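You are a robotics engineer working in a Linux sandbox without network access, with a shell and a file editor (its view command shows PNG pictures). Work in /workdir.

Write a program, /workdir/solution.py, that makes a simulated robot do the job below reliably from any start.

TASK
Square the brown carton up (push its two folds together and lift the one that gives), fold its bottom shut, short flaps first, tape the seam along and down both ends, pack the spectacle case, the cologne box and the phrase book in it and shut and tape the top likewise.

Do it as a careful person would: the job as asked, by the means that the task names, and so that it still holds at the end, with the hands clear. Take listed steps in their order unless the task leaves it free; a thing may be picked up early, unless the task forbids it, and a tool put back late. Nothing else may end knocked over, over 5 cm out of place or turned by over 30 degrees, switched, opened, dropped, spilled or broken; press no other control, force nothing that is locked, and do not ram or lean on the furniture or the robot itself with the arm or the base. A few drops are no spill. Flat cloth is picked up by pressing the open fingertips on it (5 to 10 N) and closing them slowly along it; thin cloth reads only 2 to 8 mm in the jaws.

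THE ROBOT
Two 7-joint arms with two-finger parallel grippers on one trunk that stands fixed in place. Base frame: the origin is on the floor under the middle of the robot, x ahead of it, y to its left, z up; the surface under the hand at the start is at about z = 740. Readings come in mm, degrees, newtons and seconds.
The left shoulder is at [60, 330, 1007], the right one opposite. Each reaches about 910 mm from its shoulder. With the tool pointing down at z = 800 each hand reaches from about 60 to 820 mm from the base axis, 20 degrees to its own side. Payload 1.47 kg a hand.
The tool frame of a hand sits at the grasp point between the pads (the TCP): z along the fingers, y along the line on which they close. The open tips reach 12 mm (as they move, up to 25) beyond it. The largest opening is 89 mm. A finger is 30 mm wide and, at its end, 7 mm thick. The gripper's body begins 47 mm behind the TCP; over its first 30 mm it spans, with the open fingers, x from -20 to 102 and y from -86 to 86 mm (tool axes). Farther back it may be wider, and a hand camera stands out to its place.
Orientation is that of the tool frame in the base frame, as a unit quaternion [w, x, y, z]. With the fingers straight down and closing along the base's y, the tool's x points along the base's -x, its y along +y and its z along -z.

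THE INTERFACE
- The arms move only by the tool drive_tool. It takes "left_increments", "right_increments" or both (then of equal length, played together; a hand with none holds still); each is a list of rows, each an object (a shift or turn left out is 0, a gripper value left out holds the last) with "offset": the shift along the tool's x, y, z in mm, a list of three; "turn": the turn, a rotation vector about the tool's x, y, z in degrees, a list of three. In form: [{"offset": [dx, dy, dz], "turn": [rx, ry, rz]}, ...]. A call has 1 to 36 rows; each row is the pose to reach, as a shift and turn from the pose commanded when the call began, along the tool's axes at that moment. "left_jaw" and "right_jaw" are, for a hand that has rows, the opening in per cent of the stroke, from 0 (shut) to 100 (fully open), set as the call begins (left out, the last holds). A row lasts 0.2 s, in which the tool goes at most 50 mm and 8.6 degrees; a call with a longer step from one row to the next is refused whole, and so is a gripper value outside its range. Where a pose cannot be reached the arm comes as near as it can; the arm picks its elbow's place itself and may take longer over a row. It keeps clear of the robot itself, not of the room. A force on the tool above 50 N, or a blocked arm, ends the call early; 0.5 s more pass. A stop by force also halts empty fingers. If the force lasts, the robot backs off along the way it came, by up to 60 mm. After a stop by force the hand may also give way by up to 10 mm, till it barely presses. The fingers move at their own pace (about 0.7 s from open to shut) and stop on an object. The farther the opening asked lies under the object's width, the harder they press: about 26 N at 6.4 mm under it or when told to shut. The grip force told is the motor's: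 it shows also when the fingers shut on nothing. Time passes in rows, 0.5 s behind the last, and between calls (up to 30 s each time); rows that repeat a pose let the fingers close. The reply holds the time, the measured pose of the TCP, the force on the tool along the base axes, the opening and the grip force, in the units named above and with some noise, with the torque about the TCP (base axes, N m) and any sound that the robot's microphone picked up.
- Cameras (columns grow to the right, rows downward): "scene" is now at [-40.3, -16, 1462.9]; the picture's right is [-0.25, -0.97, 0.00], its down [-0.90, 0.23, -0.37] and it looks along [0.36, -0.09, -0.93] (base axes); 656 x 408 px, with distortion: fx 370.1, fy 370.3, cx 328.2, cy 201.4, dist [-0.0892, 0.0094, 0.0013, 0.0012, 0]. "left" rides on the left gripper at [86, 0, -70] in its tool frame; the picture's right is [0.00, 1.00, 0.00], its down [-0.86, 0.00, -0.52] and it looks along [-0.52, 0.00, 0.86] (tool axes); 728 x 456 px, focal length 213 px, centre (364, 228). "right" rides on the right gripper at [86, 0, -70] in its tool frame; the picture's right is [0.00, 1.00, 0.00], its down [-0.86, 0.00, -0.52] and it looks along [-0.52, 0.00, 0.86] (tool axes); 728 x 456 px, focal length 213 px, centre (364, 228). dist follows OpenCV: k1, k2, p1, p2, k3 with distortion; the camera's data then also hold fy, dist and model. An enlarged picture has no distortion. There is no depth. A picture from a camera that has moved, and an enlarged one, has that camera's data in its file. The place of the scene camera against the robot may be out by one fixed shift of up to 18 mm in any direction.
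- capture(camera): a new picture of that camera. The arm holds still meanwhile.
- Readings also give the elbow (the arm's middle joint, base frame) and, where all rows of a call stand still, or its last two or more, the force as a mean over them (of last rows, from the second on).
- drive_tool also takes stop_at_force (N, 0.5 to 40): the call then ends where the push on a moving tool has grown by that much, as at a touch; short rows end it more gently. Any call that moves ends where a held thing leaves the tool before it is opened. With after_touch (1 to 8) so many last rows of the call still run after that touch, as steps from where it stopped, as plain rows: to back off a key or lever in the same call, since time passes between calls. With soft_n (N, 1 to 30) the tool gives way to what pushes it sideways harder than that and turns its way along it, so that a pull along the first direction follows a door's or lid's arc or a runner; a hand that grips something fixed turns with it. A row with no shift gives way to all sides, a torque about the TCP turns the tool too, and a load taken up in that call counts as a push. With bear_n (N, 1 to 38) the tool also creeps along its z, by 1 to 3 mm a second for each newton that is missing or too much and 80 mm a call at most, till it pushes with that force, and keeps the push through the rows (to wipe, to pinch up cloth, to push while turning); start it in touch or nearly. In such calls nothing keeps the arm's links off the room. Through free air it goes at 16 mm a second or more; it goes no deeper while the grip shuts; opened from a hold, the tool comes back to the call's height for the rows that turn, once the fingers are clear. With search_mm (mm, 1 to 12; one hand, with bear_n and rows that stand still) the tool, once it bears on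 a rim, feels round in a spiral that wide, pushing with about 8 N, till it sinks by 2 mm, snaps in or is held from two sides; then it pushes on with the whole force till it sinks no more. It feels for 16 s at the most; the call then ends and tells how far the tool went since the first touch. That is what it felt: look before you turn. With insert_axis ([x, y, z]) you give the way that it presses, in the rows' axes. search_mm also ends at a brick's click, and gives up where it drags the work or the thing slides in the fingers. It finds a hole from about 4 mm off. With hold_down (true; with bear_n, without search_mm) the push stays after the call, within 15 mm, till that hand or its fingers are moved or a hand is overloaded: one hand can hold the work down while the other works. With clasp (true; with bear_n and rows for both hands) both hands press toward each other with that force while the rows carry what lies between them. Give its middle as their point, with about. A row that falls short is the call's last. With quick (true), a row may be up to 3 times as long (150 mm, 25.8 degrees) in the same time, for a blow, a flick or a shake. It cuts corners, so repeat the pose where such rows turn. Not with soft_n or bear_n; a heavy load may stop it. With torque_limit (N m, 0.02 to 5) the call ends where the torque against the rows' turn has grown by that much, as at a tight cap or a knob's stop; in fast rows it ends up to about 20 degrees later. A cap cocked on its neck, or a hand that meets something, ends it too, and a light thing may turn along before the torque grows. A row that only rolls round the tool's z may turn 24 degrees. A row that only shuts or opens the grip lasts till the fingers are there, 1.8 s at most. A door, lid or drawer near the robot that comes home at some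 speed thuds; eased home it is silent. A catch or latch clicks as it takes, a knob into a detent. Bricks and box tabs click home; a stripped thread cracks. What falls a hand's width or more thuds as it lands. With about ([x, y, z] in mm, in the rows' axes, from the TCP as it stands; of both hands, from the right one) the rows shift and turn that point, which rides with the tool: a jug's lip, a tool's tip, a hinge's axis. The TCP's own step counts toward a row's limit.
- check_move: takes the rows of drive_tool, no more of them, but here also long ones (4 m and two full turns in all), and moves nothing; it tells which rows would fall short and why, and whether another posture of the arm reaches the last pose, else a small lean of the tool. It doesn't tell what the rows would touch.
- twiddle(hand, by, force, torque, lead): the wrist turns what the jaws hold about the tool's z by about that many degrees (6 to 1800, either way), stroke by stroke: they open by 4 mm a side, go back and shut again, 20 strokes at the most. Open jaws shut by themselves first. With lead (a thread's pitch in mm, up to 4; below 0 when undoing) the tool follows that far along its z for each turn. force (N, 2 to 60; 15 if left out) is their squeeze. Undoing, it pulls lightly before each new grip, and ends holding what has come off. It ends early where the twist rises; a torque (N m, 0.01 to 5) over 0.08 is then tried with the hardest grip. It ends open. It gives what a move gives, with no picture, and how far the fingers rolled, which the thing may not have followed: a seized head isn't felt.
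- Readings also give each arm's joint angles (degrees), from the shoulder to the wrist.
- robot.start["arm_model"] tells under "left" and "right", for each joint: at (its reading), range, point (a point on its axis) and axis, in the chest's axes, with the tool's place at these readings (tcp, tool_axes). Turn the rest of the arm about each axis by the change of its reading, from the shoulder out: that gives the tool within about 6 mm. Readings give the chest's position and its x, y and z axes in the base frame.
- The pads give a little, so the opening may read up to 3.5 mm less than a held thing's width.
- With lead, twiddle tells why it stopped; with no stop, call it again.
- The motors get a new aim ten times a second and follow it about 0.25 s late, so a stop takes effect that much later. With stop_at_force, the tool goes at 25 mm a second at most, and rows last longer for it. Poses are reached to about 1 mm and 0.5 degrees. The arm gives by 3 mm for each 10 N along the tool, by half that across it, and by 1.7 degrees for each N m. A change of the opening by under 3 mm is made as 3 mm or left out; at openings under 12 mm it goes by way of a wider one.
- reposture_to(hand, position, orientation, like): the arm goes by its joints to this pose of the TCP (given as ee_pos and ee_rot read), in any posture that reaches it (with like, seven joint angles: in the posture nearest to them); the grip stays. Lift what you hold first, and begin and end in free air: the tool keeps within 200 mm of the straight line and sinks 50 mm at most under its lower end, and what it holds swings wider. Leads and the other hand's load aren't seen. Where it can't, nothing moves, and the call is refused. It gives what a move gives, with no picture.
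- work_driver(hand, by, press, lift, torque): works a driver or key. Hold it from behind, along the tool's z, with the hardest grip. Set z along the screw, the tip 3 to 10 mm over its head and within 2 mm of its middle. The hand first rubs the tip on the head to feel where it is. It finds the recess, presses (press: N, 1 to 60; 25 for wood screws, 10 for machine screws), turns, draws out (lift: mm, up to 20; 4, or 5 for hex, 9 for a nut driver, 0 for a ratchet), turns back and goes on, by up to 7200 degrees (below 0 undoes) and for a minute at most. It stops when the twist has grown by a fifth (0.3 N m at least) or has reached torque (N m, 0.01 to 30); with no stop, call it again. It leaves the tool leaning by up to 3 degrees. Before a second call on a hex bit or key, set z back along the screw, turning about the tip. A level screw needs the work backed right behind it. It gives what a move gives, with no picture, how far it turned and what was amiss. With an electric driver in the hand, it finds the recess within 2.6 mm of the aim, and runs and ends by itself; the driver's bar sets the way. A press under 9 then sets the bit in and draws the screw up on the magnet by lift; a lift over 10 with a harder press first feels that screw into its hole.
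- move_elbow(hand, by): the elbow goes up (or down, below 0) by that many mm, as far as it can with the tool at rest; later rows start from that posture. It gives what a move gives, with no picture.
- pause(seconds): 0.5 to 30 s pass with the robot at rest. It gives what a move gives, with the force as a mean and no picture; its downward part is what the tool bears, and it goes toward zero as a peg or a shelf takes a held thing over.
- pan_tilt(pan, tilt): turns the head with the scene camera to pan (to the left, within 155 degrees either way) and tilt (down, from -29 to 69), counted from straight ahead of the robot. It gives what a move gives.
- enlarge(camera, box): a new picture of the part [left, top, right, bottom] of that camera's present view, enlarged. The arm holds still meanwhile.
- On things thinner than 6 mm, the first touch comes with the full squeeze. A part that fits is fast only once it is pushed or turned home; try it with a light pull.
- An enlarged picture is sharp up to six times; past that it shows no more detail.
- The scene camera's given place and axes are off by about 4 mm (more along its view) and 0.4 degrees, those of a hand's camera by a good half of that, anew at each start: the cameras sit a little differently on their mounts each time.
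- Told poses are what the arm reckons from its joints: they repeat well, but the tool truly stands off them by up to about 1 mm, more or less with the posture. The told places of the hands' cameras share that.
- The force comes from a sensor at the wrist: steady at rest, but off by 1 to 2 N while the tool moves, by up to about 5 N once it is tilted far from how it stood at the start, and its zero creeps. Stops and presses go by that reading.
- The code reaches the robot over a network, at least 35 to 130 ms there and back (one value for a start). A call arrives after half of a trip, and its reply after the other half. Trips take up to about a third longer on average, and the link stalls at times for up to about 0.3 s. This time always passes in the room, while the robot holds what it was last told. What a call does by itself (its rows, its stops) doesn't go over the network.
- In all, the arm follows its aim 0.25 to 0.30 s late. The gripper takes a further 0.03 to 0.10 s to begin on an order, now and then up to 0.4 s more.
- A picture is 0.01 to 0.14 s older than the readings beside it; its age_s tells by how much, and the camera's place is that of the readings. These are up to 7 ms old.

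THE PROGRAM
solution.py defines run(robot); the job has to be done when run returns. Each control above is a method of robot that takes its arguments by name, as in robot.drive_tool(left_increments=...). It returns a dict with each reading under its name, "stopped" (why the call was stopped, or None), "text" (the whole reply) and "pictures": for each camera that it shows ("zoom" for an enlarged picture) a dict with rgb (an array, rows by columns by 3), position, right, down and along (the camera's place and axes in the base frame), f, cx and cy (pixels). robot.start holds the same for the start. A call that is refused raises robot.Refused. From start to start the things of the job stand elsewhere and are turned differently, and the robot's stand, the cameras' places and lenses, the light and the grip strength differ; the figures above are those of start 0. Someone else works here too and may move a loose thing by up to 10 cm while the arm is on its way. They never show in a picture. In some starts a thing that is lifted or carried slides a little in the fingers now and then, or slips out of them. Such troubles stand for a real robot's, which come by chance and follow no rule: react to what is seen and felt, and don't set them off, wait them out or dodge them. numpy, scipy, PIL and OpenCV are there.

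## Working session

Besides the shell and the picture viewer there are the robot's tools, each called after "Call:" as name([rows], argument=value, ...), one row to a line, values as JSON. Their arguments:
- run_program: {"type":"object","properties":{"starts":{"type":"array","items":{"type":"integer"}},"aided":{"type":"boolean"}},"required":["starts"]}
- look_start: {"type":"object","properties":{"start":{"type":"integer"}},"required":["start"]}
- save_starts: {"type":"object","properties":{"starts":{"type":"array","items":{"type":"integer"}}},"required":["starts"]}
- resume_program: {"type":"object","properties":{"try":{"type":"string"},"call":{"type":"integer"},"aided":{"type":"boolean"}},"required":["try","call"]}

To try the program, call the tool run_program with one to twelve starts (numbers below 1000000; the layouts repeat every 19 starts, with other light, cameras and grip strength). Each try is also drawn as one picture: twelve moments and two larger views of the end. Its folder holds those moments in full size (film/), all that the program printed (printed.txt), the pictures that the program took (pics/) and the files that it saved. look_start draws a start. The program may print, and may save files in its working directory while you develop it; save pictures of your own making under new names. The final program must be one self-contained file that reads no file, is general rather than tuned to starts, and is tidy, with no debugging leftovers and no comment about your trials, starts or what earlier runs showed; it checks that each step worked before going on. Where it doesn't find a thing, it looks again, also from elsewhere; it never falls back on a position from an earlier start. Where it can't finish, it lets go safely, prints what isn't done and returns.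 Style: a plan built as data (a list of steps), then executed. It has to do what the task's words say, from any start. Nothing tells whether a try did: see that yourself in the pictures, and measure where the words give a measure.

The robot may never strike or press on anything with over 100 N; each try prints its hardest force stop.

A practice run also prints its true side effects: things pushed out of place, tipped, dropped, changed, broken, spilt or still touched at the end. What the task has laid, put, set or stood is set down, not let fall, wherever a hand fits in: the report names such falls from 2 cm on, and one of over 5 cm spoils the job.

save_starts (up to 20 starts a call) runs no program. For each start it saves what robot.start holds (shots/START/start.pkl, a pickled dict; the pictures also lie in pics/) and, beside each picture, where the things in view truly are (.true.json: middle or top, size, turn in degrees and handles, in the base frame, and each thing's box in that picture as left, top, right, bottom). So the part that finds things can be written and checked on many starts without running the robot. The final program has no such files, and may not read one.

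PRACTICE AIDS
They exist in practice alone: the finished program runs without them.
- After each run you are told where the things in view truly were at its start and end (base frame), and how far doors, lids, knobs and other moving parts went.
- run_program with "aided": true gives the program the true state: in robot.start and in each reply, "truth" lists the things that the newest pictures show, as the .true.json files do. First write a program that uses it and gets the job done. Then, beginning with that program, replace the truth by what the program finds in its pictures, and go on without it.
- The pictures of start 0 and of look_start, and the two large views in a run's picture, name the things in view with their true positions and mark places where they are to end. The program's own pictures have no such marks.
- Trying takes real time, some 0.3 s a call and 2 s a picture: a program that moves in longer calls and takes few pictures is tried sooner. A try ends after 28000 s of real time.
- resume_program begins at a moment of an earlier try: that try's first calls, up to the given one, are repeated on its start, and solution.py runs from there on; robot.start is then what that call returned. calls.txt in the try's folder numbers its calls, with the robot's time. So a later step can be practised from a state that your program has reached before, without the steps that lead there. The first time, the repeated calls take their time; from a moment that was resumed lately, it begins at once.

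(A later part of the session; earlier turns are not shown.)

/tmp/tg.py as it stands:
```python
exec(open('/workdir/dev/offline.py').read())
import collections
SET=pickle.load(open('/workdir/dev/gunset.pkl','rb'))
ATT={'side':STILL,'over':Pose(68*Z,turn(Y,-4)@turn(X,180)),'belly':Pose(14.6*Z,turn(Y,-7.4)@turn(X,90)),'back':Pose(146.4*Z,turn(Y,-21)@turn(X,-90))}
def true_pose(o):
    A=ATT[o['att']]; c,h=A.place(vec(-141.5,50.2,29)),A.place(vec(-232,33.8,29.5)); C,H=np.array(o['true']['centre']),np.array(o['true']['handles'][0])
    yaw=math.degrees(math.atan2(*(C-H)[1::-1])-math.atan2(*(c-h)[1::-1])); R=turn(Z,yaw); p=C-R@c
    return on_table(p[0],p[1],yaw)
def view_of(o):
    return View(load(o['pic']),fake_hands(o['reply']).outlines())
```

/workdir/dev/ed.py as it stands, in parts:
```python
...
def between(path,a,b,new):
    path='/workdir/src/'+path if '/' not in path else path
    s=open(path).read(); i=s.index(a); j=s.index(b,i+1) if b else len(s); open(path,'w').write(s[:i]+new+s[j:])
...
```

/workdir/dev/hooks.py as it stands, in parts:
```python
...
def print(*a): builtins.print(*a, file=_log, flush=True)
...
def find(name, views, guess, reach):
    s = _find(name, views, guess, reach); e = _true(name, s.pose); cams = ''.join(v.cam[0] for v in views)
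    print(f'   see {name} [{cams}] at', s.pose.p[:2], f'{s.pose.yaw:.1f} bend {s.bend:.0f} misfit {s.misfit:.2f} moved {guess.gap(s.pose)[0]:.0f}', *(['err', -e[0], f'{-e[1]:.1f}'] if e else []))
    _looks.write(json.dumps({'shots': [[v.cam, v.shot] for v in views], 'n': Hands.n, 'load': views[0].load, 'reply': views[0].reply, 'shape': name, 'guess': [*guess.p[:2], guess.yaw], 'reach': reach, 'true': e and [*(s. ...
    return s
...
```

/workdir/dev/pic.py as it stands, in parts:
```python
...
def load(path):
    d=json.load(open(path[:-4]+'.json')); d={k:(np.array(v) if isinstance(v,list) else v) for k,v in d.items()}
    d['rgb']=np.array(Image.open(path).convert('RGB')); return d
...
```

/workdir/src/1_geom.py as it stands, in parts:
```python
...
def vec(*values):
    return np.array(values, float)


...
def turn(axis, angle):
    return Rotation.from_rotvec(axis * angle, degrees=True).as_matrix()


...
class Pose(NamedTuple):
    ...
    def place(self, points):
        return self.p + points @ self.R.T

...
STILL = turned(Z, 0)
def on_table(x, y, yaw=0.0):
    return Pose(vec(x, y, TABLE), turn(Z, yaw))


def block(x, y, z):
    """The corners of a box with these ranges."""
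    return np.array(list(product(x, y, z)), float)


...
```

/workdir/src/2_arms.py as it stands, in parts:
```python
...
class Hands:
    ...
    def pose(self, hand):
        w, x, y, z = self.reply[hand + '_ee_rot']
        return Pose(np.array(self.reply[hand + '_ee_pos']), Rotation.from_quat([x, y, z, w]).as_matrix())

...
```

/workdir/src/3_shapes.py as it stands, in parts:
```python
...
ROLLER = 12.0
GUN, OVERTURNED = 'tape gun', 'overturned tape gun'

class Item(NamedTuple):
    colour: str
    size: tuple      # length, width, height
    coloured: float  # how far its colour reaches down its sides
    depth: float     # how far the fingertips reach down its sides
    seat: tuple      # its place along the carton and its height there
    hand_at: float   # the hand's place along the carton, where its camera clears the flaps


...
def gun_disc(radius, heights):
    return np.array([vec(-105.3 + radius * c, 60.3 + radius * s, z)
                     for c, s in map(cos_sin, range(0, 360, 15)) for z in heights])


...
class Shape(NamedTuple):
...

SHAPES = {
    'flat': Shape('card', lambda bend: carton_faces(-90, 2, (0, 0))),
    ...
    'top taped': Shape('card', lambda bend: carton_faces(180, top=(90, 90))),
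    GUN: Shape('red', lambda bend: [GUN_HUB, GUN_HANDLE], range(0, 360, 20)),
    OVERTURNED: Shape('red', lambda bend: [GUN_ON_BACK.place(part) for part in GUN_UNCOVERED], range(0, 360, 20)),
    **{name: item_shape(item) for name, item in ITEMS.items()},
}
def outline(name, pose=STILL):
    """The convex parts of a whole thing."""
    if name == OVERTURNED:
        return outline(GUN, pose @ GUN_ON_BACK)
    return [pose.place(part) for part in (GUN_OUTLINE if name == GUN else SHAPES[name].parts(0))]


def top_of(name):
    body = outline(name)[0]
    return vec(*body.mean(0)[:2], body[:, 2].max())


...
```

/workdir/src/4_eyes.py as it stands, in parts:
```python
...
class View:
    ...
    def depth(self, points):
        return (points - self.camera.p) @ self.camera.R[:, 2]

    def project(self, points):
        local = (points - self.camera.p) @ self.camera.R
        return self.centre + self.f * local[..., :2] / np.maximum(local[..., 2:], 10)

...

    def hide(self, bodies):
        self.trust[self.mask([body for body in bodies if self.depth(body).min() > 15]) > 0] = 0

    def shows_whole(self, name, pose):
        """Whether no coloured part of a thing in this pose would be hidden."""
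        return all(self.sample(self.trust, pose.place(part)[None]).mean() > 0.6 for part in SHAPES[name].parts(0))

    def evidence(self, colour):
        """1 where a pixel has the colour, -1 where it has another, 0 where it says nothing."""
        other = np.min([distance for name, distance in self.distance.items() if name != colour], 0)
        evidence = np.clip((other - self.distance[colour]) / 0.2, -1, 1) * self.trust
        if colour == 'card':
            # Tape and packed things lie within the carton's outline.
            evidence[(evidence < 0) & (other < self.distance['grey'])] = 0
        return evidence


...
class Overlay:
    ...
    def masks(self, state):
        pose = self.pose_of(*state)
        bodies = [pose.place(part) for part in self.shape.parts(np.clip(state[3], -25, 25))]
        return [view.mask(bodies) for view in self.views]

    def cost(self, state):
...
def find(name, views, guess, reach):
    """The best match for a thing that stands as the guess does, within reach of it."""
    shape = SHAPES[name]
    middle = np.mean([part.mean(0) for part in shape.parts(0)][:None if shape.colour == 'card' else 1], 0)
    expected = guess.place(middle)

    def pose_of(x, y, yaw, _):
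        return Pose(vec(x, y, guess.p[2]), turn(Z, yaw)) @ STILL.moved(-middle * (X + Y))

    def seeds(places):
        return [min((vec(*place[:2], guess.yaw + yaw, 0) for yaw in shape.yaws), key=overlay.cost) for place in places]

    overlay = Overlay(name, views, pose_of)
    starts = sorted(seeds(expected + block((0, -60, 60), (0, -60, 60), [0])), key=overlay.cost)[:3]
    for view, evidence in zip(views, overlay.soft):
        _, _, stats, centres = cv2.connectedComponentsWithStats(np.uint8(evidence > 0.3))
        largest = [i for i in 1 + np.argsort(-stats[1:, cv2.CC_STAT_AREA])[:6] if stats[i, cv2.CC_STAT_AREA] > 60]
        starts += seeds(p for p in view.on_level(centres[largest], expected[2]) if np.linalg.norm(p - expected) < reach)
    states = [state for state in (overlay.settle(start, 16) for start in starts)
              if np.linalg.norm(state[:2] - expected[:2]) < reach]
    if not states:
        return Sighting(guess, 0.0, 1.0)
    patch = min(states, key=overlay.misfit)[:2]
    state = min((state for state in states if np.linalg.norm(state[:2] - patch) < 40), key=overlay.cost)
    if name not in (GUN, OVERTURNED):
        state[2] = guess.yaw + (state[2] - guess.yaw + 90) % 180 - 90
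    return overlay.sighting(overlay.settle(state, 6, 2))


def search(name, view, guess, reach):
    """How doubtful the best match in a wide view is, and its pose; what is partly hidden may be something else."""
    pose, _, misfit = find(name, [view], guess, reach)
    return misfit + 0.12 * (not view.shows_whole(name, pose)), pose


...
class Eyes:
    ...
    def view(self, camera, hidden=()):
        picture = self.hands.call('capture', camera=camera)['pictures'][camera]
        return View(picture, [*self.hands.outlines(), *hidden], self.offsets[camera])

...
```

View /tmp/s.png

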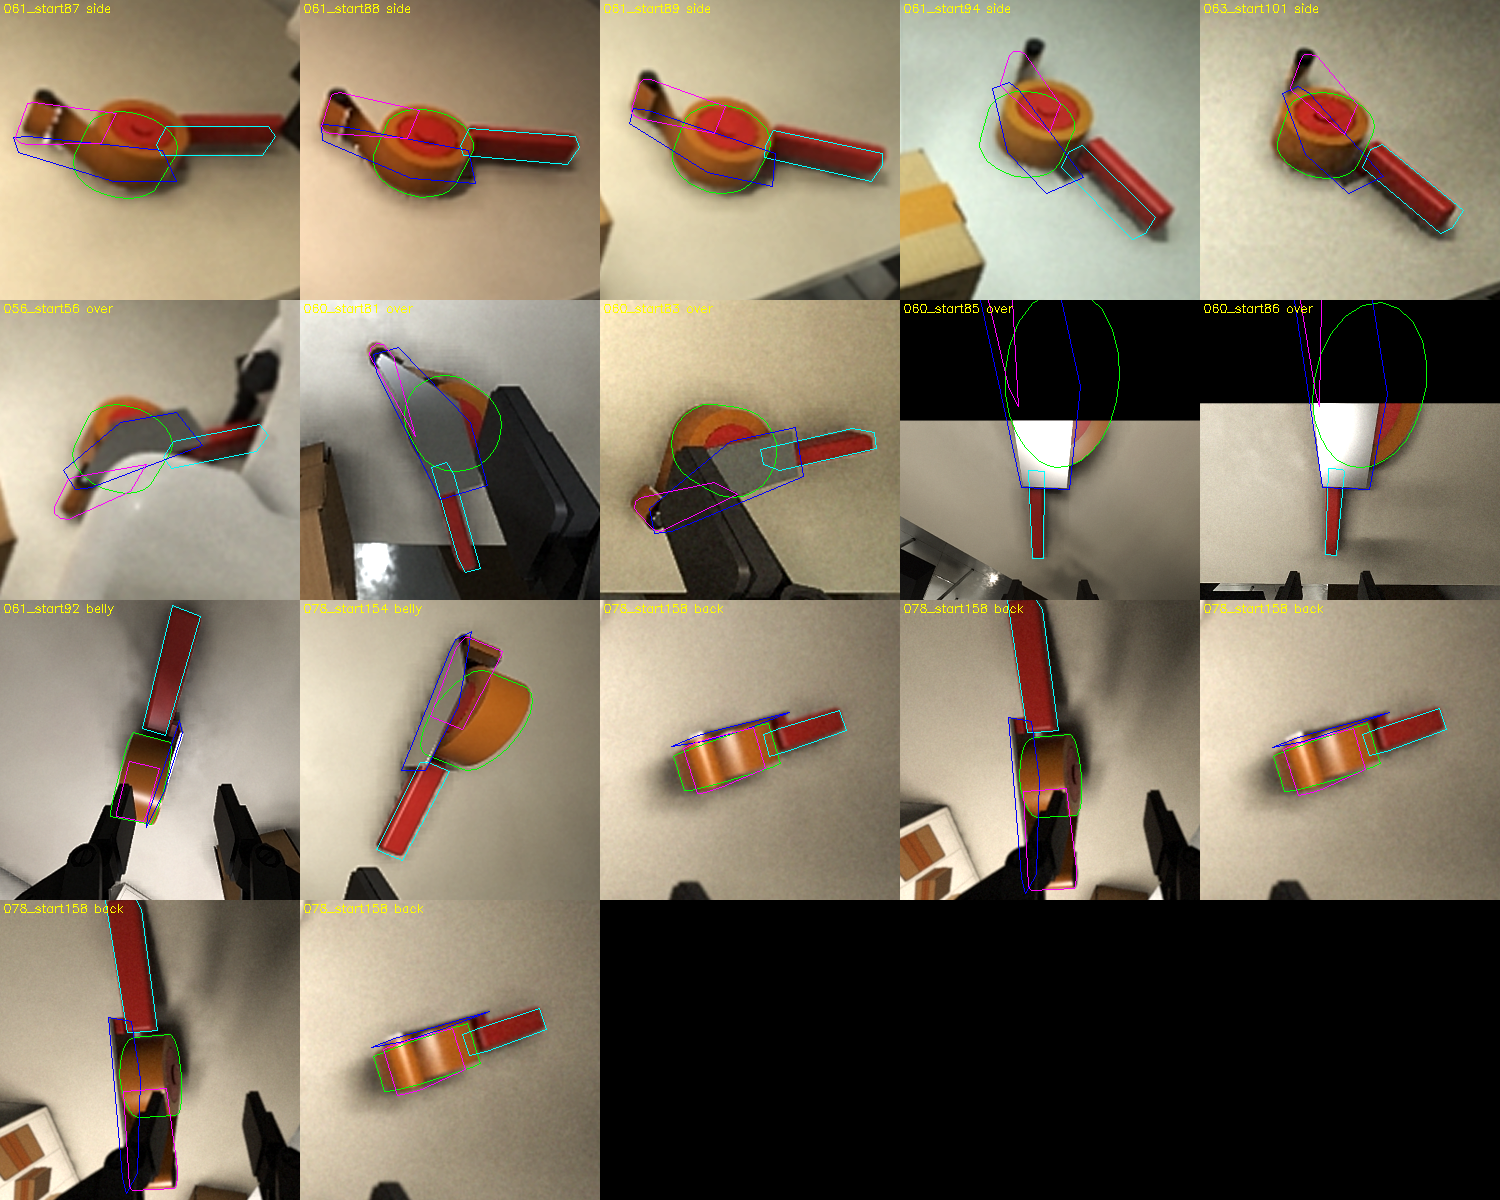

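```bash
cd /workdir; dev/do <<'E'
between(S,"# The gun's frame lies under its roller","class Shape(NamedTuple):",'''# The gun's frame lies under its roller, x pointing away from the handle.
GUN_HUB, GUN_HANDLE = gun_disc(36.7, [54]), block((-294, -164), (23.8, 43.8), (15, 44))
GUN_ROLL = gun_disc(53.5, [5, 54])
GUN_TAPE = [np.array([vec(*corner, z) for corner in corners for z in (6, 54)])
            for corners in ([(-11, -6), (-58, 85)], [(-11, -6), (6, -10), (10, 8), (-11, 22)])]
GUN_PLATE = np.array([(-181, 17, 2), (-181, 76, 2), (-100, 76, 2), (0, 22, 2), (10, 0, 2), (0, -12, 2)])
GUN_OUTLINE = [np.vstack([gun_disc(54, [0, 56]), block((-14, 14), (-14, 28), (0, 58))]), GUN_HANDLE]
# The ways in which it can come to rest.
LIES = {GUN: STILL,
        OVERTURNED: Pose(68 * Z, turn(Y, -4) @ turn(X, 180)),
        ON_BELLY: Pose(14.6 * Z, turn(Y, -7.4) @ turn(X, 90)),
        ON_BACK: Pose(146.4 * Z, turn(Y, -21) @ turn(X, -90))}


''')
E
sed -n 40,66p src/3_shapes.py; cat dev/ed.py
```

```text
            faces.append([edge + hinge * Z, edge - hinge * Z])
            for up, angles in ((Z, bottom), (-Z, top)):
                c, s = cos_sin(angles[kind])
                root = edge + np.outer([-4, 4], unit(half)) + (hinge + HALF_BOARD * abs(s)) * up
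                faces.append([root, root + (flap + HALF_BOARD * s) * (c * up + s * inward)])
    faces = np.reshape(faces, (-1, 4, 3)) @ turn(Y, roll).T
    return faces + (4 * cos_sin(corner)[0] ** 2 - faces[..., 2].min()) * Z


def gun_disc(radius, heights):
    return np.array([vec(-105.3 + radius * c, 60.3 + radius * s, z)
                     for c, s in map(cos_sin, range(0, 360, 15)) for z in heights])


# The gun's frame lies under its roller, x pointing away from the handle.
GUN_HUB, GUN_HANDLE = gun_disc(36.7, [54]), block((-294, -164), (23.8, 43.8), (15, 44))
GUN_ROLL = gun_disc(53.5, [5, 54])
GUN_TAPE = [np.array([vec(*corner, z) for corner in corners for z in (6, 54)])
            for corners in ([(-11, -6), (-58, 85)], [(-11, -6), (6, -10), (10, 8), (-11, 22)])]
GUN_PLATE = np.array([(-181, 17, 2), (-181, 76, 2), (-100, 76, 2), (0, 22, 2), (10, 0, 2), (0, -12, 2)])
GUN_OUTLINE = [np.vstack([gun_disc(54, [0, 56]), block((-14, 14), (-14, 28), (0, 58))]), GUN_HANDLE]
# The ways in which it can come to rest.
LIES = {GUN: STILL,
        OVERTURNED: Pose(68 * Z, turn(Y, -4) @ turn(X, 180)),
        ON_BELLY: Pose(14.6 * Z, turn(Y, -7.4) @ turn(X, 90)),
        ON_BACK: Pose(146.4 * Z, turn(Y, -21) @ turn(X, -90))}

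def sub(path,a,b,n=1):
    path='/workdir/src/'+path if '/' not in path else path
    s=open(path).read(); assert a in s,(path,a); open(path,'w').write(s.replace(a,b) if n==0 else s.replace(a,b,n))
def between(path,a,b,new):
    path='/workdir/src/'+path if '/' not in path else path
    s=open(path).read(); i=s.index(a); j=s.index(b,i+1) if b else len(s); open(path,'w').write(s[:i]+new+s[j:])
G,A,S,E,P,J='1_geom.py','2_arms.py','3_shapes.py','4_eyes.py','5_poses.py','6_job.py'
```

```bash
cd /workdir; dev/do <<'E'
sub(S,"GUN, OVERTURNED = 'tape gun', 'overturned tape gun'","GUN, OVERTURNED, ON_BELLY, ON_BACK = 'tape gun', 'overturned tape gun', 'tape gun on its belly', 'tape gun on its back'")
sub(S,'''    colour: str
    parts: Callable        # its convex parts, given how far its springy crease is off the usual angle
    yaws: range = range(-30, 31, 15)
''','''    colour: str
    parts: Callable        # its convex parts, given how far its springy crease is off the usual angle
    yaws: range = range(-30, 31, 15)
    cover: np.ndarray = None    # a plate that hides the parts from one side
''')
sub(S,'''SHAPES = {''','''def fallen_gun_shape(lie):
    parts = [lie.place(part) for part in (GUN_ROLL, GUN_HANDLE, *GUN_TAPE)]
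    return Shape('red or tape', lambda bend: parts, range(0, 360, 20), lie.place(GUN_PLATE))


SHAPES = {''')
between(S,"    GUN: Shape('red'","    **{name: item_shape",'''    **{name: fallen_gun_shape(lie) for name, lie in LIES.items()},
    GUN: Shape('red', lambda bend: [GUN_HUB, GUN_HANDLE], range(0, 360, 20)),
''')
between(S,"    if name == OVERTURNED:\n        return outline","def top_of",'''    if name in LIES:
        return [(pose @ LIES[name]).place(part) for part in GUN_OUTLINE]
    return [pose.place(part) for part in SHAPES[name].parts(0)]


''')
sub(E,'''        other = np.min([distance for name, distance in self.distance.items() if name != colour], 0)
        evidence = np.clip((other - self.distance[colour]) / 0.2, -1, 1) * self.trust
''','''        own, other = (np.min([distance for name, distance in self.distance.items() if (name in colour) == meant], 0)
                      for meant in (True, False))
        evidence = np.clip((other - own) / 0.2, -1, 1) * self.trust
''')
sub(E,'''    def hide(self, bodies):''','''    def silhouette(self, shape, pose, bend):
        """The mask of a shape's parts, less what its cover hides."""
        bodies = [pose.place(part) for part in shape.parts(bend)]
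        mask = self.mask(bodies)
        if shape.cover is not None:
            a, b, c = (cover := pose.place(shape.cover))[:3]
            if np.prod((np.array([self.camera.p, bodies[0].mean(0)]) - a) @ np.cross(b - a, c - a)) < 0:
                mask[self.mask([cover]) > 0] = 0
        return mask

    def hide(self, bodies):''')
sub(E,'''        pose = self.pose_of(*state)
        bodies = [pose.place(part) for part in self.shape.parts(np.clip(state[3], -25, 25))]
        return [view.mask(bodies) for view in self.views]
''','''        return [view.silhouette(self.shape, self.pose_of(*state), np.clip(state[3], -25, 25)) for view in self.views]
''')
sub(E,"if name not in (GUN, OVERTURNED):","if name not in LIES:")
E
cat > /tmp/t2.py <<'E'
exec(open('/tmp/tg.py').read())
NAME=dict(side=GUN,over=OVERTURNED,belly=ON_BELLY,back=ON_BACK)
SHAPES['union']=fallen_gun_shape(STILL); LIES['union']=STILL
NAME2={**NAME,'union':'union'}
pick=[]; cnt=collections.Counter()
for o in SET:
    k=(o['run'][3:],o['att'],o['cam'],tuple(o['true']['centre'][:2]))
    if o['att']=='other' or o['reach']<500: continue
    cnt[k]+=1
    if cnt[k]<=(3 if o['att'] in('belly','back') else 1): pick.append(o)
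def work(o):
    v=view_of(o); T=true_pose(o); c=np.array(o['true']['centre']); uv=v.project(c)
    if not(0<uv[0]<v.light.shape[1] and 0<uv[1]<v.light.shape[0]): return None
    for n,p in o['others'].items():
        if n=='spectacle case' or n=='bottom folded': v.hide(outline(n,on_table(*p)))
    t=time.time(); res={a:search(n,v,on_table(*o['guess']),800) for a,n in NAME2.items()}; t=time.time()-t
    best=min(NAME,key=lambda a:res[a][0]); mid=LIES[NAME[o['att']]].place(vec(-141,50,29)); P=res[o['att']][1]
    e=np.linalg.norm(P.place(mid)-T.place(mid)); dy=(P.yaw-T.yaw+180)%360-180
    return f"{o['run']:13s}{o['pic'].split('/')[-1][:-4]:10s}{o['att']:6s}{'' if best==o['att'] else '->'+best:8s}"+' '.join(f'{res[a][0]:.2f}' for a in NAME2)+f'  err {e:4.0f} {dy:4.0f} vis {v.shows_whole(NAME[o["att"]],T):d} {t:.0f}s'
from multiprocessing import Pool
cv2.setNumThreads(1)
with Pool(2) as p:
    for r in p.imap(work,sorted(pick,key=lambda o:o['att'])):
        if r: print(r,flush=True)
E
time python3 /tmp/t2.py
```

```text
078_start158 199_scene back          0.43 0.64 0.59 0.39 0.54  err   26    3 vis 1 1s
078_start158 201_scene back  ->over  1.12 0.33 0.47 0.34 0.33  err   52   48 vis 0 1s
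078_start158 203_scene back          0.42 0.52 0.61 0.36 0.55  err   23    2 vis 1 1s
078_start158 210_left  back  ->belly 1.12 0.55 0.20 0.23 0.36  err   21  -13 vis 0 1s
078_start158 215_right back          0.62 0.50 0.48 0.33 0.65  err   17    0 vis 1 1s
078_start158 254_left  back  ->belly 1.12 0.54 0.20 0.25 0.43  err   19  -13 vis 0 1s
078_start158 259_right back          0.61 0.50 0.48 0.33 0.66  err   14   -0 vis 1 1s
078_start158 287_scene back          0.43 0.64 0.58 0.37 0.52  err   26    3 vis 1 1s
078_start158 289_scene back  ->over  1.12 0.31 0.39 0.38 0.29  err   49    9 vis 0 1s
078_start158 291_scene back          0.41 0.53 0.63 0.35 0.50  err   25    0 vis 1 1s
078_start158 298_left  back  ->belly 1.12 0.54 0.20 0.23 0.37  err   20  -14 vis 0 1s
078_start158 303_right back          0.62 0.50 0.48 0.32 0.65  err   14   -0 vis 1 1s
078_start158 323_scene back          0.43 0.63 0.57 0.36 0.52  err   27    2 vis 1 1s
078_start158 325_scene back  ->over  1.12 0.32 0.41 0.38 0.32  err   48    7 vis 0 1s
078_start158 327_scene back          0.43 0.53 0.46 0.36 0.57  err   25    1 vis 1 1s
078_start158 334_left  back  ->belly 1.12 0.55 0.20 0.24 0.36  err   19  -13 vis 0 1s
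078_start158 339_right back          0.62 0.50 0.48 0.32 0.65  err   14   -0 vis 1 1s
078_start158 370_left  back  ->belly 1.12 0.59 0.21 0.27 0.38  err   20  -13 vis 0 1s
078_start158 375_right back          0.62 0.51 0.48 0.32 0.65  err   15   -0 vis 1 1s
061_start92  187_scene belly         0.31 0.39 0.08 0.49 0.42  err    5    3 vis 1 1s
061_start92  189_scene belly         0.31 0.42 0.08 0.54 0.42  err    4    2 vis 1 1s
061_start92  191_scene belly         0.32 0.44 0.07 0.55 0.41  err    7    1 vis 1 1s
061_start92  261_left  belly         0.61 0.51 0.06 0.30 0.34  err    6    1 vis 1 2s
061_start92  266_right belly         1.12 0.51 0.31 0.38 0.68  err    7   -1 vis 0 1s
065_start92  235_left  belly ->back  1.12 0.36 0.47 0.35 1.12  err   84   31 vis 1 2s
065_start92  240_right belly         1.12 0.56 0.23 0.35 0.49  err   84   32 vis 0 2s
065_start92  226_scene belly         0.52 0.41 0.08 0.46 0.48  err    6    1 vis 1 1s
065_start92  228_scene belly         0.51 0.41 0.08 0.47 0.47  err    6    1 vis 1 1s
065_start92  230_scene belly         0.57 0.34 0.07 0.49 0.49  err    4    1 vis 1 1s
065_start92  264_left  belly ->back  1.12 0.36 0.47 0.36 1.12  err    4    1 vis 0 2s
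065_start92  269_right belly         1.12 0.56 0.24 0.35 0.50  err    2    2 vis 0 1s
065_start92  297_left  belly         1.12 0.36 0.27 0.35 1.12  err  150 -179 vis 0 2s
065_start92  302_right belly         1.12 0.58 0.23 0.34 0.48  err    2    1 vis 0 2s
065_start92  332_left  belly         1.12 0.36 0.27 0.35 1.12  err  151 -179 vis 0 2s
065_start92  384_scene belly         0.32 0.43 0.08 0.49 0.42  err    5    2 vis 1 1s
065_start92  386_scene belly         0.31 0.44 0.07 0.55 0.41  err    7    2 vis 1 1s
065_start92  388_scene belly         0.48 0.37 0.09 0.54 0.42  err    5    1 vis 1 1s
065_start92  428_left  belly         0.59 0.51 0.07 0.30 0.35  err    4    1 vis 1 1s
065_start92  407_right belly         0.57 0.39 0.28 0.44 0.57  err    0   -1 vis 0 1s
065_start92  461_left  belly         1.12 0.35 0.27 0.35 1.12  err  195 -148 vis 1 2s
065_start92  466_right belly         1.12 0.57 0.23 0.34 0.49  err   85   32 vis 0 1s
065_start92  452_scene belly         0.51 0.41 0.08 0.48 0.48  err    5    1 vis 1 1s
065_start92  454_scene belly         0.51 0.41 0.20 0.44 0.47  err    7    1 vis 1 1s
065_start92  456_scene belly         0.58 0.35 0.07 0.48 0.49  err    4    1 vis 1 1s
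065_start92  489_left  belly ->back  1.12 0.36 0.46 0.34 1.12  err    5   -0 vis 0 2s
065_start92  494_right belly         1.12 0.57 0.23 0.34 0.49  err    2    1 vis 0 2s
065_start92  522_left  belly ->back  1.12 0.36 0.46 0.34 1.12  err    6    0 vis 0 2s
065_start92  527_right belly         1.12 0.56 0.23 0.34 0.50  err    3    1 vis 0 1s
066_start92  235_left  belly         0.87 0.40 0.29 0.31 0.58  err   50   19 vis 1 2s
066_start92  240_right belly ->back  1.12 0.53 0.33 0.32 0.58  err   51 -159 vis 0 1s
066_start92  226_scene belly ->over  0.42 0.39 0.53 0.47 0.54  err   77 -177 vis 1 1s
066_start92  228_scene belly         0.42 0.40 0.07 0.45 0.51  err    8    2 vis 1 1s
066_start92  230_scene belly         0.41 0.36 0.07 0.56 0.55  err    7    1 vis 1 1s
066_start92  250_right belly         0.57 0.62 0.27 0.36 0.57  err    1    0 vis 0 1s
078_start154 276_scene belly         0.32 0.34 0.04 0.37 0.40  err   15    1 vis 1 1s
078_start154 278_scene belly         0.41 0.31 0.15 0.41 0.46  err   20    2 vis 0 1s
078_start154 280_scene belly         0.32 0.36 0.05 0.36 0.41  err   14    1 vis 1 1s
078_start154 292_right belly         0.40 0.41 0.12 0.44 0.39  err    6   -0 vis 1 1s
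078_start154 346_right belly         0.41 0.40 0.11 0.42 0.39  err    7    0 vis 1 1s
078_start154 405_right belly         0.41 0.41 0.12 0.41 0.39  err    7    0 vis 1 1s
056_start56  212_scene over  ->back  0.33 0.40 0.65 0.24 0.51  err   12    5 vis 1 1s
060_start81  257_scene over  ->side  1.12 1.12 1.12 1.12 1.12  err  104   -7 vis 0 2s
060_start81  268_left  over  ->belly 1.12 0.87 0.86 0.87 1.12  err  100 -106 vis 0 2s
060_start81  273_right over          1.12 0.17 1.12 1.12 1.12  err   10   -4 vis 1 2s
060_start83  530_scene over          0.65 0.14 0.65 0.46 0.87  err   15    2 vis 1 1s
060_start83  532_scene over          0.72 0.12 0.64 0.47 0.87  err   19    1 vis 1 1s
060_start83  534_scene over          0.60 0.12 0.61 0.44 0.33  err   17    1 vis 1 1s
060_start83  536_scene over          1.12 0.14 0.72 0.60 0.80  err   22    1 vis 1 1s
060_start83  541_left  over          1.12 0.17 0.38 0.42 0.50  err    8   -5 vis 0 1s
060_start83  546_right over          0.66 0.44 0.61 0.64 1.12  err   53 -173 vis 0 2s
060_start83  556_scene over          0.61 0.13 0.63 0.46 0.76  err   18    0 vis 1 1s
060_start83  558_scene over          1.12 0.15 0.64 0.47 0.76  err   14    1 vis 1 1s
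060_start83  560_scene over          0.57 0.11 0.62 0.51 0.76  err   17    1 vis 1 1s
060_start83  562_scene over          0.45 0.14 1.12 0.46 0.80  err   22    1 vis 1 1s
060_start83  567_left  over          1.12 0.18 0.41 0.41 0.52  err   12   -6 vis 0 1s
060_start83  572_right over          0.63 0.46 0.61 0.63 1.12  err   51 -173 vis 0 2s
060_start83  582_scene over          0.62 0.13 0.71 0.54 0.80  err   19   -0 vis 1 1s
060_start83  588_scene over  ->back  1.12 0.71 0.75 0.32 0.90  err  166  -42 vis 1 1s
060_start83  593_left  over          1.12 0.17 0.39 0.39 0.51  err   12   -6 vis 0 2s
060_start83  598_right over          0.65 0.44 0.63 0.68 1.12  err   54 -173 vis 0 2s
060_start83  608_scene over          0.63 0.15 0.68 0.51 0.79  err   15    1 vis 1 1s
060_start83  610_scene over          0.59 0.14 0.68 0.53 0.79  err   19    1 vis 1 1s
060_start83  614_scene over          1.12 0.16 0.79 0.55 1.12  err   17    1 vis 1 1s
060_start83  619_left  over          1.12 0.17 0.44 0.39 0.59  err    8   -5 vis 0 2s
060_start83  624_right over          0.61 0.22 0.60 1.12 1.12  err    7    1 vis 0 2s
060_start83  634_scene over          1.12 0.13 0.68 0.51 0.79  err   18    1 vis 1 1s
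060_start83  636_scene over          1.12 0.14 0.65 0.48 0.75  err   15    1 vis 1 1s
060_start83  640_scene over  ->back  1.12 1.12 1.12 0.60 1.12  err  155    3 vis 0 1s
060_start83  645_left  over          1.12 0.17 0.41 0.41 0.54  err    9   -4 vis 0 2s
060_start83  650_right over          0.62 0.21 0.70 0.61 1.12  err    8    1 vis 0 2s
060_start85  609_scene over          0.38 0.32 0.50 0.76 0.66  err   19    1 vis 1 1s
060_start85  630_scene over          0.65 0.20 0.74 0.50 0.67  err   30    4 vis 1 1s
060_start86  605_scene over          0.37 0.10 0.48 0.59 0.56  err   18   -0 vis 1 1s
061_start90  261_scene over          0.43 0.36 0.58 0.76 0.67  err   11    3 vis 0 1s
061_start93  200_scene over  ->side  0.29 1.00 1.00 1.12 1.12  err  416   92 vis 0 1s
061_start93  211_left  over          1.12 0.35 1.12 0.85 1.12  err   14  -13 vis 0 1s
061_start93  216_right over          0.45 0.24 0.52 0.45 0.54  err    8    5 vis 1 1s
061_start93  336_scene over  ->side  0.02 0.36 0.26 0.33 0.14  err  332  109 vis 1 1s
075_start138 665_scene over          0.60 0.21 0.75 0.62 0.84  err   16    1 vis 1 1s
078_start164 570_scene over  ->side  0.30 0.49 0.54 0.73 0.62  err   36  145 vis 1 1s
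060_start86  697_scene side          0.20 0.45 0.38 0.31 0.33  err   84 -120 vis 0 1s
061_start87  196_scene side          0.19 0.39 0.41 0.21 0.22  err  115    6 vis 0 1s
061_start87  212_right side          0.08 0.43 0.36 0.17 0.09  err    5    0 vis 1 2s
061_start88  256_scene side          0.22 0.34 0.45 0.31 0.21  err    6   -3 vis 0 1s
061_start88  267_left  side          0.28 0.45 0.43 0.29 0.22  err    7    0 vis 0 1s
061_start88  272_right side          0.05 0.61 0.40 0.22 0.19  err    6    0 vis 1 1s
061_start89  260_scene side          0.07 0.38 0.35 0.20 0.11  err   13   -1 vis 1 1s
061_start91  267_scene side          0.02 0.35 0.31 0.30 0.13  err   13   -1 vis 1 1s
061_start94  261_scene side          0.02 0.35 0.28 0.26 0.12  err   29   -0 vis 1 1s
063_start100 266_scene side          0.15 0.32 0.38 0.41 0.26  err   26    1 vis 0 1s
063_start101 500_scene side          0.02 0.35 0.31 0.27 0.13  err   12    0 vis 1 1s
063_start104 185_scene side          0.02 0.33 0.34 0.20 0.14  err    9    0 vis 1 1s
063_start95  517_scene side          0.02 0.38 0.29 0.29 0.12  err    7   -0 vis 1 1s
063_start98  193_scene side          0.02 0.33 0.28 0.28 0.16  err   26   -0 vis 1 1s
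063_start98  230_scene side          0.02 0.35 0.29 0.27 0.15  err   24    1 vis 1 1s
064_start108 188_scene side          0.02 0.36 0.35 0.29 0.15  err    4    1 vis 1 1s
064_start110 256_scene side          0.04 0.33 0.33 0.24 0.21  err   15   -1 vis 1 1s
064_start112 190_scene side          0.02 0.38 0.40 0.28 0.11  err   19   -0 vis 1 1s
067_start119 546_scene side          0.02 0.34 0.29 0.22 0.14  err   11    0 vis 1 1s
072_start135 557_scene side          0.02 0.32 0.33 0.27 0.12  err   13   -0 vis 1 1s
075_start138 577_scene side  ->back  1.12 1.12 1.12 1.00 1.12  err  421  -22 vis 0 1s
075_start138 588_left  side          0.16 0.23 0.39 0.21 0.17  err    6   -0 vis 0 1s
075_start138 593_right side          0.26 0.30 1.12 1.12 1.12  err   86  124 vis 0 1s
075_start140 602_scene side          0.02 0.34 0.30 0.25 0.13  err   11   -1 vis 1 1s
078_start162 586_scene side          0.02 0.36 0.28 0.30 0.11  err   29    1 vis 1 1s
078_start172 535_scene side          0.02 0.35 0.37 0.25 0.15  err   21   -1 vis 1 1s
real	1m22.783s
user	2m42.204s
sys	0m0.995s
```

```bash
cd /workdir; cat > /tmp/t3.py <<'E'
exec(open('/tmp/tg.py').read())
NAME=dict(side=GUN,over=OVERTURNED,belly=ON_BELLY,back=ON_BACK)
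want=[a.split(':') for a in sys.argv[1:]]
rows=[[],[]]
for run,pic in want:
    o=next(o for o in SET if o['run'].startswith(run[:3]) and o['run'].endswith(run[3:]) and pic in o['pic']); v=view_of(o); name=NAME[o['att']]
    p=load(o['pic']); c=np.array(o['true']['centre']); uv=v.project(c); r=170*v.f/v.depth(c); rgb=p['rgb']
    if p.get('dist') is not None:
        given, ideal = (np.array([[fx, 0, v.centre[0]], [0, fy, v.centre[1]], Z]) for fx, fy in ((p['f'], p['fy']), (v.f, v.f)))
        rgb=cv2.undistort(rgb,given,np.array(p['dist'],float),None,ideal)
    size=380; s=size/2/r; M=np.array([[s,0,size/2-uv[0]*s],[0,s,size/2-uv[1]*s]])
    im=cv2.warpAffine(rgb,M,(size,size),flags=cv2.INTER_CUBIC); im=np.clip(im*(230/np.percentile(im,97)),0,255).astype(np.uint8).copy()
    ev=cv2.cvtColor(cv2.warpAffine(np.uint8(127+127*v.evidence(SHAPES[name].colour)),M,(size,size),flags=cv2.INTER_NEAREST),cv2.COLOR_GRAY2RGB)
    fit=find(name,[v],true_pose(o),100)
    for pose,col,t in((true_pose(o),(0,255,0),im),(fit.pose,(255,0,0),ev)):
        m=cv2.warpAffine(v.silhouette(SHAPES[name],pose,0),M,(size,size),flags=cv2.INTER_NEAREST); cv2.drawContours(t,cv2.findContours(m,cv2.RETR_LIST,cv2.CHAIN_APPROX_NONE)[0],-1,col,1)
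    cv2.putText(im,f'{run} {pic} {fit.misfit:.2f}',(3,12),0,.45,(255,255,0),1); rows[0].append(im); rows[1].append(ev)
Image.fromarray(np.vstack([np.hstack(r) for r in rows])).save('/tmp/s.png')
E
python3 /tmp/t3.py 078158:203_scene 078158:215_right 078158:225_right 078158:210_left
```

```text
(no output)
```

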